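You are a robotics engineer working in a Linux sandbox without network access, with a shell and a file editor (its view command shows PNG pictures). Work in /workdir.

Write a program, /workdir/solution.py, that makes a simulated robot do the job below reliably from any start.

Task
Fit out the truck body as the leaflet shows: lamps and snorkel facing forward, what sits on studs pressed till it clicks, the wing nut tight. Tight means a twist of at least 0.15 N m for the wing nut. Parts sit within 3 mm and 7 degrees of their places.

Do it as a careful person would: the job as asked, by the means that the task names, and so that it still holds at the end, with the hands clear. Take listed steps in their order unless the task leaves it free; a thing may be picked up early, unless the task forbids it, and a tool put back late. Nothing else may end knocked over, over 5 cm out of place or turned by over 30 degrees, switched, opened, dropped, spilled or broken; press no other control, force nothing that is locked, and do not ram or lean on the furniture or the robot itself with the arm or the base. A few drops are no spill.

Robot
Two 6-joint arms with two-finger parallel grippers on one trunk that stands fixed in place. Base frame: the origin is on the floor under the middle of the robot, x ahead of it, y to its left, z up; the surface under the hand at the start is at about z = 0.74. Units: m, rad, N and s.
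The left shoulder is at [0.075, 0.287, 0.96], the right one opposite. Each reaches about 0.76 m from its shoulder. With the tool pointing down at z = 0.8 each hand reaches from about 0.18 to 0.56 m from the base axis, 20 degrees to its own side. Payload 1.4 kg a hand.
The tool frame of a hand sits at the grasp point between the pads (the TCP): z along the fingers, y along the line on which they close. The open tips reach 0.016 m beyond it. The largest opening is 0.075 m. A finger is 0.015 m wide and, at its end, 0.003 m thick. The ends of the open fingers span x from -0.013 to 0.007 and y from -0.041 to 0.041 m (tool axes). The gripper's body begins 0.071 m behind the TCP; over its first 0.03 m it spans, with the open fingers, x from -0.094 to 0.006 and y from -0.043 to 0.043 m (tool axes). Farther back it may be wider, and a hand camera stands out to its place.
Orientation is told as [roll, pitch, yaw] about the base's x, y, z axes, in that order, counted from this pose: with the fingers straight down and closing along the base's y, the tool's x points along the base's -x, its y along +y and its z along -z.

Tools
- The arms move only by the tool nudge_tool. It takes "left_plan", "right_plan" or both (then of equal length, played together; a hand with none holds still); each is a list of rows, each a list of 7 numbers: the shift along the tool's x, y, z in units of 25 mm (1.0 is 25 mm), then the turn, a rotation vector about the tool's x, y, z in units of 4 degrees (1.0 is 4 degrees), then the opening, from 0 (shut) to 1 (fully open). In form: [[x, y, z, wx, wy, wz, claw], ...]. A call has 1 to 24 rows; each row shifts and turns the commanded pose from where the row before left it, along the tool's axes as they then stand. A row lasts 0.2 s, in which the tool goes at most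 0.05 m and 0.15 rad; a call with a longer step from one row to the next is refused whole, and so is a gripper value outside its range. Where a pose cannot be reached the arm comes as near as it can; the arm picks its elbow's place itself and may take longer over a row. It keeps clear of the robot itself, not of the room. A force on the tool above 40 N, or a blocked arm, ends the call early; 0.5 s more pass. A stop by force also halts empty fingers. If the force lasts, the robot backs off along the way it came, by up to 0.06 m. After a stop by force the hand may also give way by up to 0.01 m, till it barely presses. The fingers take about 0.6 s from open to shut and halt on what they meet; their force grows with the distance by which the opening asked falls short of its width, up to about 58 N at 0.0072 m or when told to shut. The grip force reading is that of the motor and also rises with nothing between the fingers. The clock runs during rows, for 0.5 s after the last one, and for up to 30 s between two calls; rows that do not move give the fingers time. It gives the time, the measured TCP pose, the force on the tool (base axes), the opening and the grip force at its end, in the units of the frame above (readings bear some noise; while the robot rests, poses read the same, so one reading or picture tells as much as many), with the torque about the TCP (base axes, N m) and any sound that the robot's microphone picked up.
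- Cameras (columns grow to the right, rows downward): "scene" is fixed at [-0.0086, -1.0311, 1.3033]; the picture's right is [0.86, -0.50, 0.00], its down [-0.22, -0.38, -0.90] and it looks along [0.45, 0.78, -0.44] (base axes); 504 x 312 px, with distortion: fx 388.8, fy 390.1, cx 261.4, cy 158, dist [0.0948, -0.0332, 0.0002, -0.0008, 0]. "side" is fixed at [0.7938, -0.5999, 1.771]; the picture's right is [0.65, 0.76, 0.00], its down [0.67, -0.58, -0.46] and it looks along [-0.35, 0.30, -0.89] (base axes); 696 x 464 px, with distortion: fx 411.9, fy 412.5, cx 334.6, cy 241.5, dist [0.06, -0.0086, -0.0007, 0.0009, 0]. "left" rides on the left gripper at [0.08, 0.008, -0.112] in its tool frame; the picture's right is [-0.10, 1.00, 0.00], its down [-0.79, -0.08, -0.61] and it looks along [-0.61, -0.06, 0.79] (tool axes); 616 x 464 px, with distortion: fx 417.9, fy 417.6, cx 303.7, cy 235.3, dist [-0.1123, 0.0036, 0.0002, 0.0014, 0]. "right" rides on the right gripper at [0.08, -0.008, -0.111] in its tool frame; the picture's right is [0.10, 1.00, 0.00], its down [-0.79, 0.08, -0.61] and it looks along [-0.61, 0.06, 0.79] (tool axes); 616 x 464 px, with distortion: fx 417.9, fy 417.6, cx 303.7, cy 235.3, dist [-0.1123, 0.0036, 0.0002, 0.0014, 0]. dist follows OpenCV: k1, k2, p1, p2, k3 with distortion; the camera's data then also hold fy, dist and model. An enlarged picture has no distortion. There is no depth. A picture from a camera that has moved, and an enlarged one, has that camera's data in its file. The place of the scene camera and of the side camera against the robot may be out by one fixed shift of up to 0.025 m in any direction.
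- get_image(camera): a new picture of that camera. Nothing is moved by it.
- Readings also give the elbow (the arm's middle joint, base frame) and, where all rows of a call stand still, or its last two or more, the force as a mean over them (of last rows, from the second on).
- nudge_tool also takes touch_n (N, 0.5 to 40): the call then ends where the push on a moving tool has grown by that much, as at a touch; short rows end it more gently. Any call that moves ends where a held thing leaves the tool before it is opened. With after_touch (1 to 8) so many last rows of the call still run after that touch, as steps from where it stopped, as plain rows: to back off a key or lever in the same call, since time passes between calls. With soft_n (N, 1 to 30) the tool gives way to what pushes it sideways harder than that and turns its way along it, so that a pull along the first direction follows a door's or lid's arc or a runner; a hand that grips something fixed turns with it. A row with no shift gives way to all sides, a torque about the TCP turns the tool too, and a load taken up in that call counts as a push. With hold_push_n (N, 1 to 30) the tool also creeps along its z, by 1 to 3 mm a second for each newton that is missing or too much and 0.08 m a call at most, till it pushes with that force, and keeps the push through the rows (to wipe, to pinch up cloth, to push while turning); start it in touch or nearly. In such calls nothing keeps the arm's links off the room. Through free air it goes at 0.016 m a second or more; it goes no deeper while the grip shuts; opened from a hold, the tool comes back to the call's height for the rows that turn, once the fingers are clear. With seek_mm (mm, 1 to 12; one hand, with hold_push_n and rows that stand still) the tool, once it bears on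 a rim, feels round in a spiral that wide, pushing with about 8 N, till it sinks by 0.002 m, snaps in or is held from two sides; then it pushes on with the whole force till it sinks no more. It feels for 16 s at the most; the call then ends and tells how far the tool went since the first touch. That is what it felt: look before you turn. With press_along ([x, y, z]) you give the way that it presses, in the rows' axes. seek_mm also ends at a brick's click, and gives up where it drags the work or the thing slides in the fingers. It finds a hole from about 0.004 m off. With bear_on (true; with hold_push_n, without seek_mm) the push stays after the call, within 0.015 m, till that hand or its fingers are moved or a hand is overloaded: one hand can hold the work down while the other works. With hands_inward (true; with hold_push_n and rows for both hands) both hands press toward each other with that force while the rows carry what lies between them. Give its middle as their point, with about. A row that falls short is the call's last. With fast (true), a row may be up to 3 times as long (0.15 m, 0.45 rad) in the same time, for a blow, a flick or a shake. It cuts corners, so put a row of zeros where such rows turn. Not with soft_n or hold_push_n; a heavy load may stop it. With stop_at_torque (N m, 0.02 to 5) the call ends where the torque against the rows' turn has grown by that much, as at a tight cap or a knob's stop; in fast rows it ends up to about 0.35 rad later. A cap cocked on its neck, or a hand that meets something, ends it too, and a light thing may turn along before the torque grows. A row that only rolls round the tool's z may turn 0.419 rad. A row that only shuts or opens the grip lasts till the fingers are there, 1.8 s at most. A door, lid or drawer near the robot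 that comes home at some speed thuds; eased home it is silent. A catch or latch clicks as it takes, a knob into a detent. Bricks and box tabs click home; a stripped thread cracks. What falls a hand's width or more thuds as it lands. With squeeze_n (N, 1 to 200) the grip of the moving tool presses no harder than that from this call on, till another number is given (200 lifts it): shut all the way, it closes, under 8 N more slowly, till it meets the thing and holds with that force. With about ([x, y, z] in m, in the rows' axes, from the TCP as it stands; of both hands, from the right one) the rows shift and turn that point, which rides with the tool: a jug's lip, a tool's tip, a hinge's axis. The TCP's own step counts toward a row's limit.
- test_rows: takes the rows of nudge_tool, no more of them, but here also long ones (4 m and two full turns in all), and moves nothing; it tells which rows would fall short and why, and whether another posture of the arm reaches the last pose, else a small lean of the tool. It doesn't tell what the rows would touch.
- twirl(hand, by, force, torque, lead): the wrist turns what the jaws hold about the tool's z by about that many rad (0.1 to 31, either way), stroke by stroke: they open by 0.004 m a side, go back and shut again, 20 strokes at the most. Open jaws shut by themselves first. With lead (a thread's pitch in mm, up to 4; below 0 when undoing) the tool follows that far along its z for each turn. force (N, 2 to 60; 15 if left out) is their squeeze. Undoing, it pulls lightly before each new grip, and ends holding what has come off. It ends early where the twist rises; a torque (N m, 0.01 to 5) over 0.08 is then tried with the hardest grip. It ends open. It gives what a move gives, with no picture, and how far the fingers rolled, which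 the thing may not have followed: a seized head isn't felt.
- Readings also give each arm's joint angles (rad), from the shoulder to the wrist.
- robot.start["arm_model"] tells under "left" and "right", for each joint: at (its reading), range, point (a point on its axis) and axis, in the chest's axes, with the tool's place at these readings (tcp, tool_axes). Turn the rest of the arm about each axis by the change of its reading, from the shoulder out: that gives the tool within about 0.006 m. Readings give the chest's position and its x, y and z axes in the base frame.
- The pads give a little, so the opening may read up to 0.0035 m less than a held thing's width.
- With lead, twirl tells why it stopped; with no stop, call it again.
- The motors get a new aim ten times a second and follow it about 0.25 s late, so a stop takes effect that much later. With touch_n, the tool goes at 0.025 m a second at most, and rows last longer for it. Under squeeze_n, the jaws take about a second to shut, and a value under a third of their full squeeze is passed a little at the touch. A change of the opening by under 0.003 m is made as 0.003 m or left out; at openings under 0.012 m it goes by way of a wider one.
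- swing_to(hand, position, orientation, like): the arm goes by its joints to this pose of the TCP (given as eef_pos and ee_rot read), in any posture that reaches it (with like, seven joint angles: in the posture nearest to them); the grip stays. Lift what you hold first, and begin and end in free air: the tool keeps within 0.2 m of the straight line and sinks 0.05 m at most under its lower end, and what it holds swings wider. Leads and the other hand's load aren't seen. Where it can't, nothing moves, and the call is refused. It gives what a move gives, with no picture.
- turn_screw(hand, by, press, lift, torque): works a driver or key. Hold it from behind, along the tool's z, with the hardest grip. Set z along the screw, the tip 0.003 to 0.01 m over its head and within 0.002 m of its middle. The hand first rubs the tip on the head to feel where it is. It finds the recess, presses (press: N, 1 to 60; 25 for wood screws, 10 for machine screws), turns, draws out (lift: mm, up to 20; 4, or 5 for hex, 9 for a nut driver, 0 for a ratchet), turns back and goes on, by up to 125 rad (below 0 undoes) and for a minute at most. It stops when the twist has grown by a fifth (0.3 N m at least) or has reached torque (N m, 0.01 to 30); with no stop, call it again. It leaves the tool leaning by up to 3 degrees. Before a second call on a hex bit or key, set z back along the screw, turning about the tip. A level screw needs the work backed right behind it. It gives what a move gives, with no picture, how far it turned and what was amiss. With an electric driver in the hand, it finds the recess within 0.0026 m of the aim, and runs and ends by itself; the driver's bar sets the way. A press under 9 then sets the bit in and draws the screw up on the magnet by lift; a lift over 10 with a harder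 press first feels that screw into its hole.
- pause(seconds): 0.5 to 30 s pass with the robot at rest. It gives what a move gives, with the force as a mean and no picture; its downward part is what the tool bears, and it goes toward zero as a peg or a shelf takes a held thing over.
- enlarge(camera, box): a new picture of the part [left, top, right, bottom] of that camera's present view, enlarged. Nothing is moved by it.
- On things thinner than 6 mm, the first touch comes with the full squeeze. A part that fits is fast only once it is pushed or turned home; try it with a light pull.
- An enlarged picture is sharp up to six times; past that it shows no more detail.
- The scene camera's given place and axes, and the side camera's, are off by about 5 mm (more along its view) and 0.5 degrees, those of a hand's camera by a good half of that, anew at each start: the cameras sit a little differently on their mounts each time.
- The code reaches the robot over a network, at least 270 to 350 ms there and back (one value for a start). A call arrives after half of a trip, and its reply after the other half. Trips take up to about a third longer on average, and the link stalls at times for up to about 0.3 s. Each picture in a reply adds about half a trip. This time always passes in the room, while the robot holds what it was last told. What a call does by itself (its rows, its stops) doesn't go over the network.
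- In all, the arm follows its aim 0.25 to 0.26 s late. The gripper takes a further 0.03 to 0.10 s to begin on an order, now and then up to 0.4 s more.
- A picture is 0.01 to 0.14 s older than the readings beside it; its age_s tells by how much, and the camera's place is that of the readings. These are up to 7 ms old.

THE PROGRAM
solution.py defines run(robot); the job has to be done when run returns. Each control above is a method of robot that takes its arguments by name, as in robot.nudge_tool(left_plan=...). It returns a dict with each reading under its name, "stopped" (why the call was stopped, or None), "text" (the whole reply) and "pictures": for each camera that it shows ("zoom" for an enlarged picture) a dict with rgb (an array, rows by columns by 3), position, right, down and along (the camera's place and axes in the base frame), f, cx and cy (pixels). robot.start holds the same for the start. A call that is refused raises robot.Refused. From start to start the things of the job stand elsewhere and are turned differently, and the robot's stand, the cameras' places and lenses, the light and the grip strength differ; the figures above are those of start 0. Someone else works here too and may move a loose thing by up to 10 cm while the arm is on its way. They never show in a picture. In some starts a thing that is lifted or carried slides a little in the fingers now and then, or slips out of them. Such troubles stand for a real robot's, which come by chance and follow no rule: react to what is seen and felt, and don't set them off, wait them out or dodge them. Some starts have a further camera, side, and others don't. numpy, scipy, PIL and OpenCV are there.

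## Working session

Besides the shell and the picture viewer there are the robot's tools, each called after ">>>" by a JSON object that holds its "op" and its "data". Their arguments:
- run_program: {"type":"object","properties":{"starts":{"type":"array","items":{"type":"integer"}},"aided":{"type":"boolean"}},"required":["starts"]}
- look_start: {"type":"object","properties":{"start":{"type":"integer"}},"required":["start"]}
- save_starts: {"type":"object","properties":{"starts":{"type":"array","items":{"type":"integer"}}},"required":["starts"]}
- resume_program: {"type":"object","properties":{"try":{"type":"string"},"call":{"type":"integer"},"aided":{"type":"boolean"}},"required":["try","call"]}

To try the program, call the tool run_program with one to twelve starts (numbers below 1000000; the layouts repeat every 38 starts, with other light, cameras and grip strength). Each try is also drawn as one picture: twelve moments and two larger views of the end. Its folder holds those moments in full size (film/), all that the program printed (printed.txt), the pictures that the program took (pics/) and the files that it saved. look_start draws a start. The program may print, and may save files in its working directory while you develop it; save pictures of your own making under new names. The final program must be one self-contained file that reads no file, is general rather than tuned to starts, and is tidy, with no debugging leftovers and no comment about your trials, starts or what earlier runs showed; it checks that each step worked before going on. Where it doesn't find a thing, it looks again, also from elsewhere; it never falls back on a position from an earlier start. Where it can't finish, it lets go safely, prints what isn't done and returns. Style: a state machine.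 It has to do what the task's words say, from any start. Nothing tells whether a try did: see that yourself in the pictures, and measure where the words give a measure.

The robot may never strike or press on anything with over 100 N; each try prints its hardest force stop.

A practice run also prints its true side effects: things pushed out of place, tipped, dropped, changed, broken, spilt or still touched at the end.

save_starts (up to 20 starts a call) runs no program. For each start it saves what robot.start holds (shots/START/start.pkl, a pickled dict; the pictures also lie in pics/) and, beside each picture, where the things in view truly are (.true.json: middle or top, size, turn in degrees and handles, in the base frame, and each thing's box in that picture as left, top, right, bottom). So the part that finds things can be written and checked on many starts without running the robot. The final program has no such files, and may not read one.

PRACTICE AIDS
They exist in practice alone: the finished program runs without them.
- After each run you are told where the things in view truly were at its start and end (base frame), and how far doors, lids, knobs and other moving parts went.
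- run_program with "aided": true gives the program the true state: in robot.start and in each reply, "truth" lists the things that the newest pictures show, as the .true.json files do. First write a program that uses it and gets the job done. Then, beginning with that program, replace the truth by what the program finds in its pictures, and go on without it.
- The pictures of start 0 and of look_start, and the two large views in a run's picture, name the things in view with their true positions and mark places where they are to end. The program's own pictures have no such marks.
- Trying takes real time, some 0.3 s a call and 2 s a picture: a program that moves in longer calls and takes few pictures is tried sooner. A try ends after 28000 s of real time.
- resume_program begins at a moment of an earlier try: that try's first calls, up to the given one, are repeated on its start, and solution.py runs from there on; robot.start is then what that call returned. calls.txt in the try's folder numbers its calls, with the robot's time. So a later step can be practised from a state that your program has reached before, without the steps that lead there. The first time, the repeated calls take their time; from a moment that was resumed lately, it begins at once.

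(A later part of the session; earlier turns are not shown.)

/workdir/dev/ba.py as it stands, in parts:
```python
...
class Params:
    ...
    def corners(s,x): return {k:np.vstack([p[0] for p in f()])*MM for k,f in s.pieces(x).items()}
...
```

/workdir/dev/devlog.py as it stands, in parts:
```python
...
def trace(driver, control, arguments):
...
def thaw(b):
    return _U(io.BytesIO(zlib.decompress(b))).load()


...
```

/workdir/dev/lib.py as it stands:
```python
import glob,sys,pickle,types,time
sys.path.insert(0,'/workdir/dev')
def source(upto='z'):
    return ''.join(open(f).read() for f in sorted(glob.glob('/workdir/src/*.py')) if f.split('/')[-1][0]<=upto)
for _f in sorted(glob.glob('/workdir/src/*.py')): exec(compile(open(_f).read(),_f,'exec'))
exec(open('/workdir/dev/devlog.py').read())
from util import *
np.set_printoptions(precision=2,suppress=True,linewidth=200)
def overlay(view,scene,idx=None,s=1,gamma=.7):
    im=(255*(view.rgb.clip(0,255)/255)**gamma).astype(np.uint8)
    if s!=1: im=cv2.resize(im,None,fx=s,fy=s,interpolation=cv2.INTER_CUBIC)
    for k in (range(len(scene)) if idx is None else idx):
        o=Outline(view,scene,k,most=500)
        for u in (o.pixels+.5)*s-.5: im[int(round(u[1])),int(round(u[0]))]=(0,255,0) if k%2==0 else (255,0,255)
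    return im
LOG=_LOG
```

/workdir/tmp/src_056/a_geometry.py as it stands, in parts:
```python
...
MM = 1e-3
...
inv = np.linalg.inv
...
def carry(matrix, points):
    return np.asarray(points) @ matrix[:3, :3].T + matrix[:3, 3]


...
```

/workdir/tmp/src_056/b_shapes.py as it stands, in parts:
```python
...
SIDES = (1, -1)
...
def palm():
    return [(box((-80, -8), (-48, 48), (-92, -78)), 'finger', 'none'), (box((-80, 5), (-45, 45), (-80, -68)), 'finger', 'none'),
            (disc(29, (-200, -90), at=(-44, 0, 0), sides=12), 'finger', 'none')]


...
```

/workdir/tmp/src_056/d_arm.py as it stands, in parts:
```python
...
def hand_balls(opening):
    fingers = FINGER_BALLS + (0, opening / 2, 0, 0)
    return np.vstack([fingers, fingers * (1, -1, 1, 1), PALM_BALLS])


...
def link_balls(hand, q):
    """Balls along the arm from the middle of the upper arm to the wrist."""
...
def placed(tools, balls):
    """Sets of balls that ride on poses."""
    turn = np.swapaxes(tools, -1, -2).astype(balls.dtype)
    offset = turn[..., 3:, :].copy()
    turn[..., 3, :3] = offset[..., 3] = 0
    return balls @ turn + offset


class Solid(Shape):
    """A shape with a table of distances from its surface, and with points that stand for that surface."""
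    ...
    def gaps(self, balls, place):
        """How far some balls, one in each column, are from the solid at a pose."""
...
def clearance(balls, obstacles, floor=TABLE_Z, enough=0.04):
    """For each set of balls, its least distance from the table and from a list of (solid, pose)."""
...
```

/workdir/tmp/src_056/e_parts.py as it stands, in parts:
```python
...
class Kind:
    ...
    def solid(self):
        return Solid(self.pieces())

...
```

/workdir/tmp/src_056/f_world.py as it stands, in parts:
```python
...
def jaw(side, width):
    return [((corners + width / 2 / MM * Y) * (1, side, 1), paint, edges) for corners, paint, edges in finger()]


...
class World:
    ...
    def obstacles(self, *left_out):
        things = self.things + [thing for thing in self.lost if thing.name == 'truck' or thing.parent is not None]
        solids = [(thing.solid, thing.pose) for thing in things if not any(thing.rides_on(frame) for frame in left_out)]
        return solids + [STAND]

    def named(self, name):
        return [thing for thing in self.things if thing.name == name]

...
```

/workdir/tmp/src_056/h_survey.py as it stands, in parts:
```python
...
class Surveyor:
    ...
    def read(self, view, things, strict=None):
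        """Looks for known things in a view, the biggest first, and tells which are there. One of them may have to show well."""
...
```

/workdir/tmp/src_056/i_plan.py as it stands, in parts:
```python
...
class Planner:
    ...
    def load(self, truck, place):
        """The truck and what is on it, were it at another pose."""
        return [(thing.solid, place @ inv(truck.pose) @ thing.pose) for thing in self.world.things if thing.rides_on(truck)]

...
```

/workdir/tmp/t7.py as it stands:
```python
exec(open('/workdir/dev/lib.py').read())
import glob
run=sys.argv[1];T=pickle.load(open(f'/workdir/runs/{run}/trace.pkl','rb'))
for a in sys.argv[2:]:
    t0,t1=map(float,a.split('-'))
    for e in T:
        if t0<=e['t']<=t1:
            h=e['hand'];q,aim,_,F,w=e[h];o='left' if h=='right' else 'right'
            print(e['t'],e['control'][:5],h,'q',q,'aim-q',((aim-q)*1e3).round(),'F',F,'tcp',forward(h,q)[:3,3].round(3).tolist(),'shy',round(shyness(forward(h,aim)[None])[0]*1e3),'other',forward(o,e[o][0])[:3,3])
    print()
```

```bash
cd /workdir; export OMP_NUM_THREADS=1; cat > tmp/t19.py <<'E'
exec(open('/workdir/dev/lib.py').read())
import glob
def look(run,ck,t,op=.014):
    job,n=thaw(open(f'/workdir/runs/{run}/{ck}','rb').read());W=job.world
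    T=pickle.load(open(f'/workdir/runs/{run}/trace.pkl','rb'));e=min(T,key=lambda e:abs(e['t']-t));h=e['hand'];arm=W.arms[h]
    tool=arm.tool(e[h][0]);tr=W.named('truck')[0]
    print(run,t,'tool in truck',(inv(tr.pose)@tool)[:3,3]/MM,'axes z',(inv(tr.pose)@tool)[:3,2],'x',(inv(tr.pose)@tool)[:3,0],'F',e[h][3])
    balls=hand_balls(op)
    for th in W.things:
        g=th.solid.gaps(np.float32(placed(tool,balls).T),th.pose)
        if g.min()<.012: k=g.argmin();print('  ',th.name,(g.min()/MM).round(1),'ball',balls[k]/MM,'at',carry(inv(tr.pose)@tool,balls[k,:3])/MM)
    hs=Solid([p for s in SIDES for p in jaw(s,op)]+palm())
    for th in W.things:
        pts=placed(th.pose,np.c_[th.solid.corners,0*th.solid.corners[:,0]]);pts=np.vstack([pts,placed(th.pose,th.solid.balls)])
        g=hs.gaps(np.float32(pts.T),tool)
        if g.min()<.012: k=g.argmin();print('   rev',th.name,(g.min()/MM).round(1),'in tool',carry(inv(tool),pts[k,:3])/MM)
    lb=link_balls(h,e[h][0]);print('  links',clearance(lb,W.obstacles()[:-1])/MM,clearance(lb,W.obstacles()[-1:])/MM)
look('056_start40','j1517_17.z',3784.2)
look('056_start47',[f for f in sorted(glob.glob('/workdir/runs/056_start47/j134*'))][0].split('/')[-1],3364.2)
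look('056_start40','j1533_17.z',3840.4)
E
python tmp/t19.py
```

```text
056_start40 3784.2 tool in truck [-127.94  -95.76   97.05] axes z [ 0.41 -0.01 -0.91] x [-0.91  0.   -0.41] F [-7.4  6.4 10.8]
   truck 1.1 ball [ 5.8  7.  16.   0. ] at [-126.72  -88.91   80.01]
   cooler 5.2 ball [-7.71 12.96  3.    0.  ] at [-119.61  -82.83   97.32]
   rack 3.1 ball [-82.45  22.95 -50.     0.  ] at [-72.72 -72.42 175.98]
   board 11.3 ball [-82.45  22.95 -50.     0.  ] at [-72.72 -72.42 175.98]
   rev truck 1.8 in tool [-0.21  5.25 12.13]
   rev cooler 8.3 in tool [ 0.41 20.47  0.03]
   rev rack 9.5 in tool [-89.2   18.   -50.39]
  links 39.99999910593033 39.99999910593033
056_start47 3364.2 tool in truck [-129.72  -93.21   96.19] axes z [ 0.39 -0.   -0.92] x [-0.92 -0.   -0.39] F [-3.7  6.8  9.3]
   truck 3.9 ball [ 5.8  7.  16.   0. ] at [-128.74  -86.24   79.19]
   board 9.3 ball [-82.45  22.95 -50.     0.  ] at [-73.73 -70.06 174.63]
   cooler 3.6 ball [-7.71 12.96  3.    0.  ] at [-121.47  -80.24   96.45]
   rack 5.3 ball [-70.89  20.89 -40.     0.  ] at [-80.39 -72.14 160.89]
   rev truck 3.6 in tool [-2.34  2.6  12.09]
   rev cooler 4.9 in tool [-1.73 17.52  0.64]
   rev rack 9.5 in tool [-90.26  13.99 -50.29]
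  links 39.99999910593033 39.99999910593033
056_start40 3840.4 tool in truck [-107.72   92.85   93.25] axes z [ 0.61 -0.01 -0.79] x [-0.79  0.02 -0.61] F [-1.7 -0.8 -0.2]
   truck 3.3 ball [-51.26 -17.41 -23.     0.  ] at [-81.47  74.5  142.57]
   board 9.7 ball [-70.89 -20.89 -40.     0.  ] at [-76.29  70.77 167.99]
   tyre 5.6 ball [  5.8  -19.32 -15.     0.  ] at [-121.98   73.9   101.57]
   rack 3.7 ball [-60.5  -19.05 -31.     0.  ] at [-79.03  72.75 154.54]
   rev truck 4.3 in tool [ 7.37  2.5  11.05]
   rev tyre 7.7 in tool [ 15.03 -18.31 -14.9 ]
  links 39.99999910593033 39.99999910593033
```

```bash
cd /workdir; f(){ awk -v a=$2 -v b=$3 '$1>a && $1<b' runs/$1/log.txt | grep -vE " see |grid|->|finger|case [0-9]" | cut -c1-170; echo; }; f 056_start47 2345 2400; f 056_start57 2400 2456; f 056_start63 770 829; f 056_start54 3225 3292; f 056_start63 3640 3700
```

```text
2374.9   adrift [-1.17 4.87 -61.21 8.51 -1.17 1.61]
2374.9     trim 5.51 [0 4 5 10 0 6] [1 -1 66 1 1 5]
2376.8     trim 20.08 [0 -15 -23 -21 6 0] [-1 -27 -2 -32 10 -1]
2378.7     trim 3.02 [9 0 0 -8 16 15] [7 -2 30 -21 17 15]
2380.6     trim 8.26 [-4 -4 -11 -5 -23 -9] [-3 -5 -1 -7 -18 -10]
2382.6     trim 3.68 [-15 0 0 -10 -41 -11] [-15 0 14 -19 -36 -11]
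2382.6   settled 5 5.07
2389.2     trim 5.36 [-6 0 0 18 -37 19] [-6 -0 22 9 -37 18]
2391.0     trim 7.29 [5 -14 0 0 23 36] [5 -29 39 -7 24 32]
2392.8     trim 8.84 [-5 0 0 -35 -24 -19] [-4 -1 36 -51 -24 -20]
2394.6     trim 11.92 [3 -14 -13 -1 18 5] [1 -27 15 -7 21 9]
2396.5     trim 5.38 [4 0 0 -20 0 0] [2 -0 16 -21 0 1]
2396.5   settled 5 6.58
2396.5 TROUBLE fetch the left arm does not get where it should

2401.9    feel 3.36 -0.27 drag 1.77 urge 28.90 sunk -0.01
2404.0    feel -5.94 -0.58 drag 1.83 urge 29.81 sunk -0.14
2406.0    feel 2.92 2.60 drag 1.64 urge 32.76 sunk 3.05
2406.0   sink 12.32
2410.9   sink 1.43
2410.9 ENTERED water can 0
2417.0 LEFT water can True False [-1.24 0.39 2.48 -0.73 -0.45 0.26] TRUE [6.3, 1.2, -2.1] c [0.42, 0.348, 0.827] yaw 89.0 tilt 0 z [0.804, 0.85]
2417.0 == keep 977 12  wall 3458 cpu 365 span [-0.25 -0.74 0.32 0.56]
2417.0 PLAN fuel can direct 0.49 best 0.49 further 0.00 take 0.17 final 0.07 1
2417.0 TAKE fuel can left (0, 0, 31) [0 1 0] lean 7.44 q [0.44 1.16 0.82 1.03 1.56 -0.24]
2438.7     trim 5.27 [0 -10 0 0 -11 2] [-3 -3 2 -1 -8 0]
2440.6     trim 4.12 [0 -8 0 0 -8 -2] [-1 -8 -1 1 -9 -4]
2440.6   settled 2 0.45
2446.9     trim 2.37 [8 0 0 0 9 -6] [6 1 -13 5 10 -7]
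2449.0     trim 3.02 [0 2 4 3 0 20] [-0 4 -0 14 1 19]
2450.9     trim 2.21 [0 0 0 -8 -3 -7] [-2 -0 -7 -1 -4 -3]
2452.8     trim 1.60 [-8 0 0 0 -25 -6] [-11 -0 -18 2 -24 -9]
2454.7   adrift [-0.00 -26.69 11.31 -25.03 -4.37 0.87]
2454.7     trim 7.96 [4 8 10 3 7 0] [4 34 -1 28 11 -1]
2454.7   settled 5 12.59
2454.7 TROUBLE fetch the left arm does not get where it should

 783.6   settled 0 0.32
 786.1   landed -2.38 [-2.10 -3.61 -3.70 0.08 -0.59 1.03]
 792.1 == keep 264 0  wall 2144 cpu 216 span [-0.20 -0.79 0.27 0.50]
 792.1 PLAN lamp direct inf best 5.82 further 4.87 take 0.10 final 0.43 211
 792.1 TAKE lamp right (2.5, 0, 18.6) [0 0.97 -0.26] lean 7.43 q [0.13 0.77 1.64 0.65 1.65 1.56]
 814.7     trim 2.37 [0 4 0 0 -3 -16] [-1 6 -1 -0 -7 -19]
 814.7   settled 1 0.68
 820.6     trim 8.04 [0 19 1 -27 -11 0] [-0 0 2 -4 -2 -0]
 822.5     trim 7.55 [0 18 1 -25 -10 0] [1 -0 0 -1 0 1]
 824.3     trim 7.52 [0 18 1 -24 -10 0] [-0 -0 0 -1 -0 1]
 826.1     trim 7.52 [0 18 1 -24 -10 0] [0 0 0 -1 0 1]
 828.1     trim 7.27 [0 18 1 -23 -10 -0] [-0 0 0 -0 -0 -1]
 828.1   settled 5 7.13
 828.1 TROUBLE fetch the right arm does not get where it should

3237.0     trim 4.81 [0 2 5 7 0 -3] [2 10 1 7 0 -3]
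3238.9     trim 2.83 [0 -6 1 6 7 2] [0 -1 9 2 11 5]
3240.7     trim 5.88 [0 -8 -3 -1 -4 -2] [0 -1 -12 -1 -2 -1]
3240.7   settled 3 1.96
3246.7     trim 3.16 [0 3 2 2 6 7] [1 1 1 4 4 9]
3248.6     trim 1.68 [0 3 0 0 0 -9] [0 -0 0 -1 -0 -8]
3250.5     trim 1.66 [0 3 0 0 0 -2] [-0 8 -1 1 0 -0]
3252.3     trim 2.62 [0 -5 -1 5 0 -2] [-0 -1 -7 7 -1 -0]
3252.3   settled 4 1.07
3254.0   shut 14.90 of 16.00 59.20 [-0.22 -0.01 0.94 0.14 0.26 -0.43]
3256.4   in hand [-0.23 0.39 -1.00 0.41 0.30 1.19] [0.52 0.24 0.33 0.38 0.37 0.46]
3256.4 FIT tyre left lean 30.26 q [-0.77 0.95 1.03 0.62 1.49 -0.12]
3267.0   hover 12.87 [-6.69 1.96 72.72 0.18 1.48 -0.26] [0.46 0.21 0.32 0.25 0.25 0.32]
3272.9   adrift [-0.42 -6.37 -18.03 -22.80 0.40 1.10]
3272.9   hover 10.06 [-11.15 2.64 34.33 0.50 2.64 0.10] [0.42 0.17 0.29 0.21 0.22 0.27]
3277.8   adrift [-1.96 -2.15 -24.16 -20.71 -1.01 -0.46]
3277.8   hover 10.15 [-11.16 2.64 34.73 0.42 2.60 -0.05] [0.37 0.15 0.25 0.19 0.19 0.23]
3281.9   adrift [1.05 -3.70 -21.23 -20.73 5.40 -2.98]
3281.9     trim 10.15 [0 -4 -23 -20 6 -3] [-1 0 -1 1 0 -0]
3283.8   adrift [-1.54 -2.66 -22.68 -19.75 3.34 -3.67]
3283.8     trim 10.00 [0 -3 -22 -20 5 -3] [2 -1 0 -0 1 1]
3285.7   adrift [-0.79 -2.57 -19.40 -23.14 3.35 0.33]
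3285.7     trim 10.06 [0 -3 -22 -20 4 -4] [1 -0 -3 3 1 -4]
3287.6   adrift [1.27 -1.11 -21.64 -21.41 2.28 -3.40]
3287.6     trim 10.01 [0 -1 -22 -20 4 0] [-1 -0 -1 1 1 4]
3289.5   adrift [0.02 -0.41 -22.38 -20.80 2.09 -1.50]
3289.5     trim 10.16 [0 -1 -23 -21 0 -7] [-0 -0 -0 0 -2 -6]
3289.5   settled 5 10.11
3289.5 TROUBLE fit the left arm does not get where it should

3642.9   tow [0.79 2.77 0 0 0 0.48] [1.45 2.73 0 0 0 1.51] [-11.30 10.20 0.40] TRUE [15.8, 1.5, -1.7] c [0.459, 0.015, 0.818] yaw -89.0 tilt 0 z [0.74, 0.896]
3646.3   tow [2.02 0.27 0 0 0 0.48] [2.46 2.87 0 0 0 1.75] [-14.10 10.60 1.60] TRUE [15.2, 1.3, -1.8] c [0.468, 0.007, 0.818] yaw -89.0 tilt 0 z [0.74, 0.896]
3649.5   tow [1.77 0.38 0 0 0 0.17] [3.35 3.06 0 0 0 1.83] [-12.10 10.10 0.60] TRUE [16.3, 1.7, -1.8] c [0.48, -0.003, 0.818] yaw -89.0 tilt 0 z [0.74, 0.896]
3652.8   tow [0.92 0.63 0 0 0 -0.12] [3.81 3.37 0 0 0 1.78] [-12.90 10.60 0.10] TRUE [15.7, 2.2, -1.8] c [0.491, -0.013, 0.818] yaw -88.0 tilt 0 z [0.74, 0.896]
3656.1   tow [0.68 -0.07 0 0 0 -0.10] [4.15 3.34 0 0 0 1.72] [-12.50 9.80 1.40] TRUE [15.8, 1.7, -1.9] c [0.502, -0.023, 0.818] yaw -88.0 tilt 0 z [0.74, 0.896]
3659.5   tow [-0.77 -0.23 0 0 0 -0.06] [3.77 3.22 0 0 0 1.69] [-14 9.60 0.30] TRUE [15.7, 1.8, -1.9] c [0.514, -0.033, 0.818] yaw -88.0 tilt 0 z [0.74, 0.896]
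3663.0   tow [-0.84 -0.55 0 0 0 -0.09] [3.35 2.95 0 0 0 1.65] [-14.20 9.90 0] TRUE [16.9, 2.7, -1.8] c [0.526, -0.042, 0.818] yaw -88.0 tilt 0 z [0.74, 0.896]
3666.4   tow [-1.84 0.04 0 0 0 -0.12] [2.43 2.97 0 0 0 1.59] [-12.10 10.10 -0.60] TRUE [16.1, 2.5, -1.5] c [0.537, -0.053, 0.818] yaw -88.0 tilt 0 z [0.74, 0.896]
3669.7   tow [-0.12 -1.78 0 0 0 -0.09] [2.37 2.08 0 0 0 1.54] [-13.30 12.10 1.40] TRUE [17.1, 2.9, -1.3] c [0.547, -0.061, 0.818] yaw -88.0 tilt 0 z [0.74, 0.896]
3673.0   tow [0.69 -2.77 0 0 0 -0.15] [2.71 0.69 0 0 0 1.47] [-14.50 12.90 0.60] TRUE [17.2, 3.1, -1.1] c [0.557, -0.07, 0.818] yaw -88.0 tilt 0 z [0.74, 0.896]
3676.4   tow [-1.34 -1.09 0 0 0 -0.23] [2.04 0.14 0 0 0 1.36] [-14.90 12.40 1] TRUE [16.5, 3.1, -1.1] c [0.569, -0.082, 0.818] yaw -88.0 tilt 0 z [0.74, 0.896]
3679.8   tow [-1.09 -1.28 0 0 0 -0.20] [1.50 -0.50 0 0 0 1.26] [-15.50 12.50 0.80] TRUE [17.1, 4.2, -1.2] c [0.58, -0.091, 0.818] yaw -88.0 tilt 0 z [0.74, 0.896]
3683.2   tow [-0.83 -1.17 0 0 0 -0.20] [1.08 -1.08 0 0 0 1.15] [-16 13.60 0] TRUE [17.6, 4.6, -1.0] c [0.591, -0.101, 0.818] yaw -88.0 tilt 0 z [0.74, 0.896]
3686.7   tow [-2.53 0.34 0 0 0 -0.34] [-0.18 -0.91 0 0 0 0.98] [-16.50 13 0.60] TRUE [17.2, 4.4, -0.9] c [0.603, -0.113, 0.818] yaw -88.0 tilt 0 z [0.74, 0.896]
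3689.9   tow [-1.73 -0.33 0 0 0 -0.28] [-1.04 -1.08 0 0 0 0.84] [-16.30 13.70 -0.10] TRUE [17.3, 3.9, -0.8] c [0.613, -0.123, 0.818] yaw -88.0 tilt 0 z [0.74, 0.896]
3693.4   tow [-2.53 0.24 0 0 0 -0.30] [-2.31 -0.96 0 0 0 0.69] [-12.50 12.10 -0.40] TRUE [17.5, 4.5, -0.9] c [0.614, -0.123, 0.818] yaw -88.0 tilt 0 z [0.74, 0.896]
3697.3   !! nudge_tool stopped in row 5 (left hand): the arm was blocked; the commanded pose is now the measured one ['stopped in row 5 (left hand): the arm was blocked; 
3697.3 TROUBLE tow the left arm was stopped
```

```bash
cd /workdir; export OMP_NUM_THREADS=1; python tmp/t7.py 056_start54 3252-3296; python tmp/t7.py 056_start47 2360-2383; python tmp/t7.py 056_start63 3689-3702;  sed -n 1,80p src/d_arm.py; grep -n "def trace" -A22 dev/devlog.py
```

```text
3252.3 nudge left q [-0.02  0.91  1.37  0.33  1.6   0.07] aim-q [-2. -7. -1.  4.  0. -7.] F [-1.3  0.4 -0.3] tcp [0.598, 0.29, 0.779] shy 40 other [ 0.24 -0.52  1.09]
3254.0 nudge left q [-0.01  0.91  1.37  0.33  1.6   0.07] aim-q [-2. -8. -1.  2. -2. -7.] F [-3.59  0.16 -0.24] tcp [0.598, 0.29, 0.779] shy 40 other [ 0.24 -0.52  1.09]
3256.4 nudge left q [-0.01  0.9   1.35  0.39  1.61  0.07] aim-q [ -3. -24.  -6.  -0.  -1.  -4.] F [ 1.1  0.7 -1.8] tcp [0.593, 0.29, 0.788] shy 40 other [ 0.24 -0.52  1.09]
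3263.6 nudge left q [-0.49  0.87  0.93  1.06  1.45  0.01] aim-q [-288.   74. -219. -119.   49. -129.] F [-8.7  4.4 -1.6] tcp [0.51, 0.086, 0.894] shy 40 other [ 0.24 -0.52  1.09]
3267.0 nudge left q [-0.77  0.95  0.74  0.94  1.5  -0.12] aim-q [ -3.  -4. -30.   7.  -2.  -2.] F [ 5.4 -5.6  1.4] tcp [0.47, -0.089, 0.917] shy 40 other [ 0.24 -0.52  1.09]
3272.9 nudge left q [-0.77  0.94  0.89  0.81  1.49 -0.13] aim-q [ -3. -10. -27. -17.  -0.  -3.] F [-0.9  0.4 -1. ] tcp [0.467, -0.087, 0.878] shy 40 other [ 0.24 -0.52  1.09]
3277.8 nudge left q [-0.77  0.94  0.89  0.81  1.49 -0.13] aim-q [ -4.  -6. -33. -15.  -2.  -5.] F [-1.6  1.1 -1.6] tcp [0.468, -0.086, 0.879] shy 40 other [ 0.24 -0.52  1.09]
3281.9 nudge left q [-0.77  0.94  0.89  0.81  1.49 -0.13] aim-q [ -1.  -7. -30. -15.   5.  -7.] F [-2.4  1.2 -2.2] tcp [0.467, -0.087, 0.879] shy 40 other [ 0.24 -0.52  1.09]
3283.8 nudge left q [-0.77  0.94  0.89  0.81  1.49 -0.13] aim-q [ -4.  -6. -31. -14.   3.  -8.] F [ 0.6 -0.5 -1.1] tcp [0.468, -0.086, 0.879] shy 40 other [ 0.24 -0.52  1.09]
3285.7 nudge left q [-0.77  0.94  0.89  0.81  1.5  -0.13] aim-q [ -3.  -6. -28. -18.   3.  -4.] F [-1.5  0.9 -2. ] tcp [0.468, -0.086, 0.88] shy 40 other [ 0.24 -0.52  1.09]
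3287.6 nudge left q [-0.77  0.94  0.89  0.82  1.5  -0.13] aim-q [ -1.  -5. -30. -16.   2.  -8.] F [-0.2 -0.1 -2.2] tcp [0.467, -0.087, 0.88] shy 40 other [ 0.24 -0.52  1.09]
3289.5 nudge left q [-0.77  0.94  0.89  0.82  1.49 -0.13] aim-q [ -2.  -4. -31. -15.   1.  -6.] F [ 3.2 -3.4  1. ] tcp [0.468, -0.087, 0.88] shy 40 other [ 0.24 -0.52  1.09]
3291.2 nudge left q [-0.77  0.94  0.9   0.81  1.5  -0.13] aim-q [ -3.  -3. -17.   9.  -2.  -5.] F [ 3.4 -4.1  2.2] tcp [0.467, -0.086, 0.878] shy 40 other [ 0.24 -0.52  1.09]
3293.7 nudge left q [-0.77  0.94  0.82  0.9   1.49 -0.13] aim-q [ -2.   2. -42.  18.  -0.  -5.] F [-2.4  0.9 -1.9] tcp [0.464, -0.083, 0.896] shy 40 other [ 0.24 -0.52  1.09]
3295.7 swing left q [-0.77  0.94  0.82  0.9   1.5  -0.13] aim-q [-2. -3. -8.  6. -2. -4.] F [ 5.1 -4.6  1.5] tcp [0.464, -0.083, 0.896] shy 40 other [ 0.24 -0.52  1.09]

2360.7 nudge left q [-1.04  0.67  1.    0.69  1.4   1.21] aim-q [ -73.  398. -153.  488.  161.  602.] F [-4.9  8.6 -3.3] tcp [0.414, -0.171, 1.026] shy 28 other [ 0.24 -0.52  1.09]
2365.8 nudge left q [-1.11  1.06  0.88  1.17  1.57  1.82] aim-q [ -5.   7. -30.   9.  -4.  -7.] F [ 0.2  0.1 -0.8] tcp [0.329, -0.146, 0.816] shy 28 other [ 0.24 -0.52  1.09]
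2367.6 nudge left q [-1.11  1.06  0.88  1.17  1.57  1.82] aim-q [ -4.   7. -30.   9.  -3.  -7.] F [ 0.56 -0.77 -0.36] tcp [0.329, -0.146, 0.817] shy 28 other [ 0.24 -0.52  1.09]
2372.2 nudge left q [-1.11  1.09  0.88  1.1   1.57  1.82] aim-q [ -4.  11. -16.  26.  -2.  -7.] F [ 2.4 -6.3  0.1] tcp [0.333, -0.154, 0.801] shy 20 other [ 0.24 -0.52  1.09]
2374.9 nudge left q [-1.11  1.09  0.95  1.11  1.57  1.83] aim-q [ -6.   1. -59.   9.   0.  -6.] F [-1.7  3.6 -2.1] tcp [0.325, -0.137, 0.784] shy 19 other [ 0.24 -0.52  1.09]
2376.8 nudge left q [-1.11  1.06  0.95  1.07  1.58  1.83] aim-q [ -4.   9. -19.  11.  -3.  -6.] F [ 2.5 -4.7  0.4] tcp [0.329, -0.149, 0.798] shy 18 other [ 0.24 -0.52  1.09]
2378.7 nudge left q [-1.1   1.06  0.98  1.05  1.6   1.84] aim-q [ -3.   0. -30.  16.  -0.  -7.] F [ 3.4 -5.9 -0.7] tcp [0.329, -0.146, 0.791] shy 25 other [ 0.24 -0.52  1.09]
2380.6 nudge left q [-1.11  1.06  0.98  1.05  1.58  1.83] aim-q [ -5.  -1. -11.   7.  -4.  -5.] F [ 1.4 -3.8  0.1] tcp [0.331, -0.148, 0.795] shy 19 other [ 0.24 -0.52  1.09]
2382.6 nudge left q [-1.12  1.06  0.99  1.03  1.54  1.82] aim-q [ -4.  -2. -16.  14.  -5.  -7.] F [ 1.5 -3.4 -0.5] tcp [0.33, -0.149, 0.793] shy 16 other [ 0.24 -0.52  1.09]

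3689.9 nudge left q [-0.53  0.97  1.03  0.77  2.    0.91] aim-q [ -23.   18.  -60. -205.   43.   12.] F [-16.3  13.7  -0.1] tcp [0.513, -0.011, 0.831] shy 40 other [ 0.24 -0.52  1.09]
3693.4 nudge left q [-0.53  0.98  1.01  0.78  2.    0.91] aim-q [ -23.    9.  -41. -214.    4.   14.] F [-12.5  12.1  -0.4] tcp [0.514, -0.012, 0.831] shy 40 other [ 0.24 -0.52  1.09]
3697.3 nudge left q [-0.53  0.97  1.01  0.79  2.    0.91] aim-q [ -25.  -63.   -0. -261.    1.   48.] F [ 0.7 -0.5  1.8] tcp [0.513, -0.011, 0.831] shy 40 other [ 0.24 -0.52  1.09]
3698.8 nudge left q [-0.53  0.97  1.01  0.79  2.    0.91] aim-q [ 0.  2. -3. -3.  2.  3.] F [-3.2  2.2 -1.7] tcp [0.512, -0.011, 0.831] shy 40 other [ 0.24 -0.52  1.09]
3700.5 nudge left q [-0.53  0.97  1.01  0.78  2.    0.91] aim-q [ 0.  1. -2. -1.  2.  3.] F [ 0.3   0.16 -0.28] tcp [0.513, -0.011, 0.831] shy 40 other [ 0.24 -0.52  1.09]



# ---------------------------------------------------------------- the arms (all functions take stacks of postures or poses)

HANDS = ('left', 'right')
SHOULDERS = {'left': np.array([0.06, 0.3, 0.96]), 'right': np.array([0.06, -0.3, 0.96])}
OFFSET, UPPER_ARM, FOREARM, BEND, WRIST = 0.02, 0.264, 0.25224, 0.2402, 0.074
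TOOL = np.array([0.0442, 0, 0.166])
DOWN = np.diag([-1.0, 1, -1])
LOWEST = np.array([-1.9, -1.536, 0.5, -1.536, 0.035, -2.059])
HIGHEST = np.array([1.9, 2.059, 3.054, 1.536, 3.107, 2.059])
STIFFNESS = np.array([80.0, 80, 80, 10, 10, 10])
LONGEST_LEAD = 0.097  # an arm that trails its command by more counts as blocked
OPEN = 0.075


def turns(axis, angles):
    matrices = np.zeros(np.shape(angles) + (3, 3))
    a, b = (axis + 1) % 3, (axis + 2) % 3
    matrices[..., axis, axis] = 1
    matrices[..., a, a] = matrices[..., b, b] = np.cos(angles)
    matrices[..., b, a], matrices[..., a, b] = np.sin(angles), -np.sin(angles)
    return matrices


def poses(rotations, positions):
    matrices = np.zeros(np.broadcast_shapes(np.shape(rotations)[:-2], np.shape(positions)[:-1]) + (4, 4))
    matrices[..., :3, :3], matrices[..., :3, 3], matrices[..., 3, 3] = rotations, positions, 1
    return matrices


def chain(hand, q):
    """A point on each joint's axis, the axes, and the tool's pose."""
    base = turns(2, q[..., 0])
    links = [base @ turns(1, angle) for angle in (q[..., 1], q[..., 1] + q[..., 2] - BEND, q[..., 1:4].sum(-1))]
    points = [SHOULDERS[hand] + OFFSET * base[..., 0]]
    for link, length in zip(links, (UPPER_ARM, FOREARM, WRIST)):
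        points.append(points[-1] + length * link[..., 2])
    tool = links[2] @ turns(0, q[..., 4] - np.pi / 2) @ turns(2, q[..., 5])
    points = [points[0] - OFFSET * base[..., 0]] + points + points[-1:]
    axes = [base[..., 2], base[..., 1], base[..., 1], base[..., 1], links[2][..., 0], tool[..., 2]]
    return np.stack(points, -2), np.stack(axes, -2), poses(tool, points[-1] + tool @ TOOL)


def forward(hand, q):
    return chain(hand, np.asarray(q, float))[2]


def jacobian(hand, q):
    """The tool's step in its own axes for a turn of each joint."""
    points, axes, tool = chain(hand, q)
    return np.hstack([np.cross(axes, tool[:3, 3] - points) @ tool[:3, :3], axes @ tool[:3, :3]]).T


def backward(hand, tool):
    """The posture for a tool pose, and how far its joints are from their limits (below 0: out of reach)."""
    wrist = tool[..., :3, 3] - tool[..., :3, :3] @ TOOL - SHOULDERS[hand]
    swivel = np.arctan2(wrist[..., 1], wrist[..., 0])
    local = turns(2, -swivel) @ tool[..., :3, :3]
    sway = np.arccos(local[..., 1, 2].clip(-1, 1))
    pitch = (np.arctan2(local[..., 0, 2], local[..., 2, 2]) + 1) % (2 * np.pi) - 1
    roll = np.arctan2(local[..., 1, 0], local[..., 1, 1])
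    out = np.hypot(wrist[..., 0], wrist[..., 1]) - OFFSET - WRIST * np.sin(pitch)
    up = wrist[..., 2] - WRIST * np.cos(pitch)
    cosine = (out ** 2 + up ** 2 - UPPER_ARM ** 2 - FOREARM ** 2) / (2 * UPPER_ARM * FOREARM)
    elbow = np.arccos(cosine.clip(-1, 1))
    lean = np.arctan2(out, up) - np.arctan2(FOREARM * np.sin(elbow), UPPER_ARM + FOREARM * np.cos(elbow))
    q = np.stack([swivel, lean, elbow + BEND, pitch - lean - elbow - BEND, sway, roll], -1)
    return q, slack(q)


def highest(q):
    """The joints' upper limits in a posture: the straighter the elbow is, the less far does the wrist bend."""
    return HIGHEST + np.minimum(1.16 + 0.37 * q[..., 2:3] - HIGHEST[3], 0) * np.eye(6)[3]


def slack(q):
    return np.minimum(q - LOWEST, highest(q) - q).min(-1)


18:def trace(driver, control, arguments):
19-    r = driver.reply; _LOG['t'] = r['time_s']
20-    _LOG['trace'].append({'control': control, 't': r['time_s'], 'hand': arguments.get('hand') or ('left' if 'left_plan' in arguments else 'right'),
21-                          **{h: (a.q.copy(), a.aim.copy(), a.learnt.copy(), a.force.copy(), a.width) for h, a in driver.world.arms.items()}})
22-    known = ('time_s', 'left', 'right', 'chest', 'stops so far', 'head pan')
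23-    extra = [l for l in r['text'].split('\n') if not l.startswith(known)]
24-    if extra or r['stopped']: log('  !!', control, r['stopped'], extra)
25-
26-
27-def snap(world, view, things=None, name=None):
28-    if not _LOG.get('snap', True): return
29-    scene = world.scene(view.camera.pose @ view.offset)
30-    im = (255 * (view.rgb.clip(0, 255) / 255) ** .7).astype(np.uint8)
31-    for k, t in enumerate(world.things):
32-        if things is None or t in things:
33-            for u in Outline(view, scene, k, 300).pixels: im[int(round(u[1])), int(round(u[0]))] = (255, 0, 255) if t.parent in world.arms.values() else (0, 255, 0)
34-    if name is None:
35-        _LOG['calls'] += 1; name = f"v{_LOG['calls']:03d}_{int(_LOG['t'])}_{view.camera.name}.jpg"; log('   ->', name)
36-    if name: cv2.imwrite(name, im[..., ::-1], [1, 85])
37-    if name and globals().get('DUMP', True):
38-        arm = view.camera.parent
39-        pickle.dump(dict(pic={**view.picture, 'rgb': cv2.imencode('.jpg', np.ascontiguousarray(view.picture['rgb']), [1, 97])[1]}, C=view.camera.pose, rel=view.offset, gain=view.gain,
40-                         mount=view.camera.local, hand=arm and arm.hand, w=arm and arm.width, grid=world.grid and world.grid.pose, truth=_LOG.get('truth'), t=_LOG['t'], q=arm and arm.q,
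```

```bash
cd /workdir; wc -l src/*.py; ls runs | tail -20
```

```text
   192 src/a_geometry.py
   213 src/b_shapes.py
   392 src/c_vision.py
   203 src/d_arm.py
   213 src/e_parts.py
   388 src/f_world.py
   276 src/g_motion.py
   321 src/h_survey.py
   331 src/i_plan.py
   377 src/j_hands.py
   220 src/k_job.py
  3126 total
055_start42
055_start44
055_start48
055_start53
055_start55
055_start56
055_start58
055_start60
056_start40
056_start47
056_start49
056_start50
056_start51
056_start54
056_start57
056_start63
056_start64
056_start65
056_start72
056_start74
```

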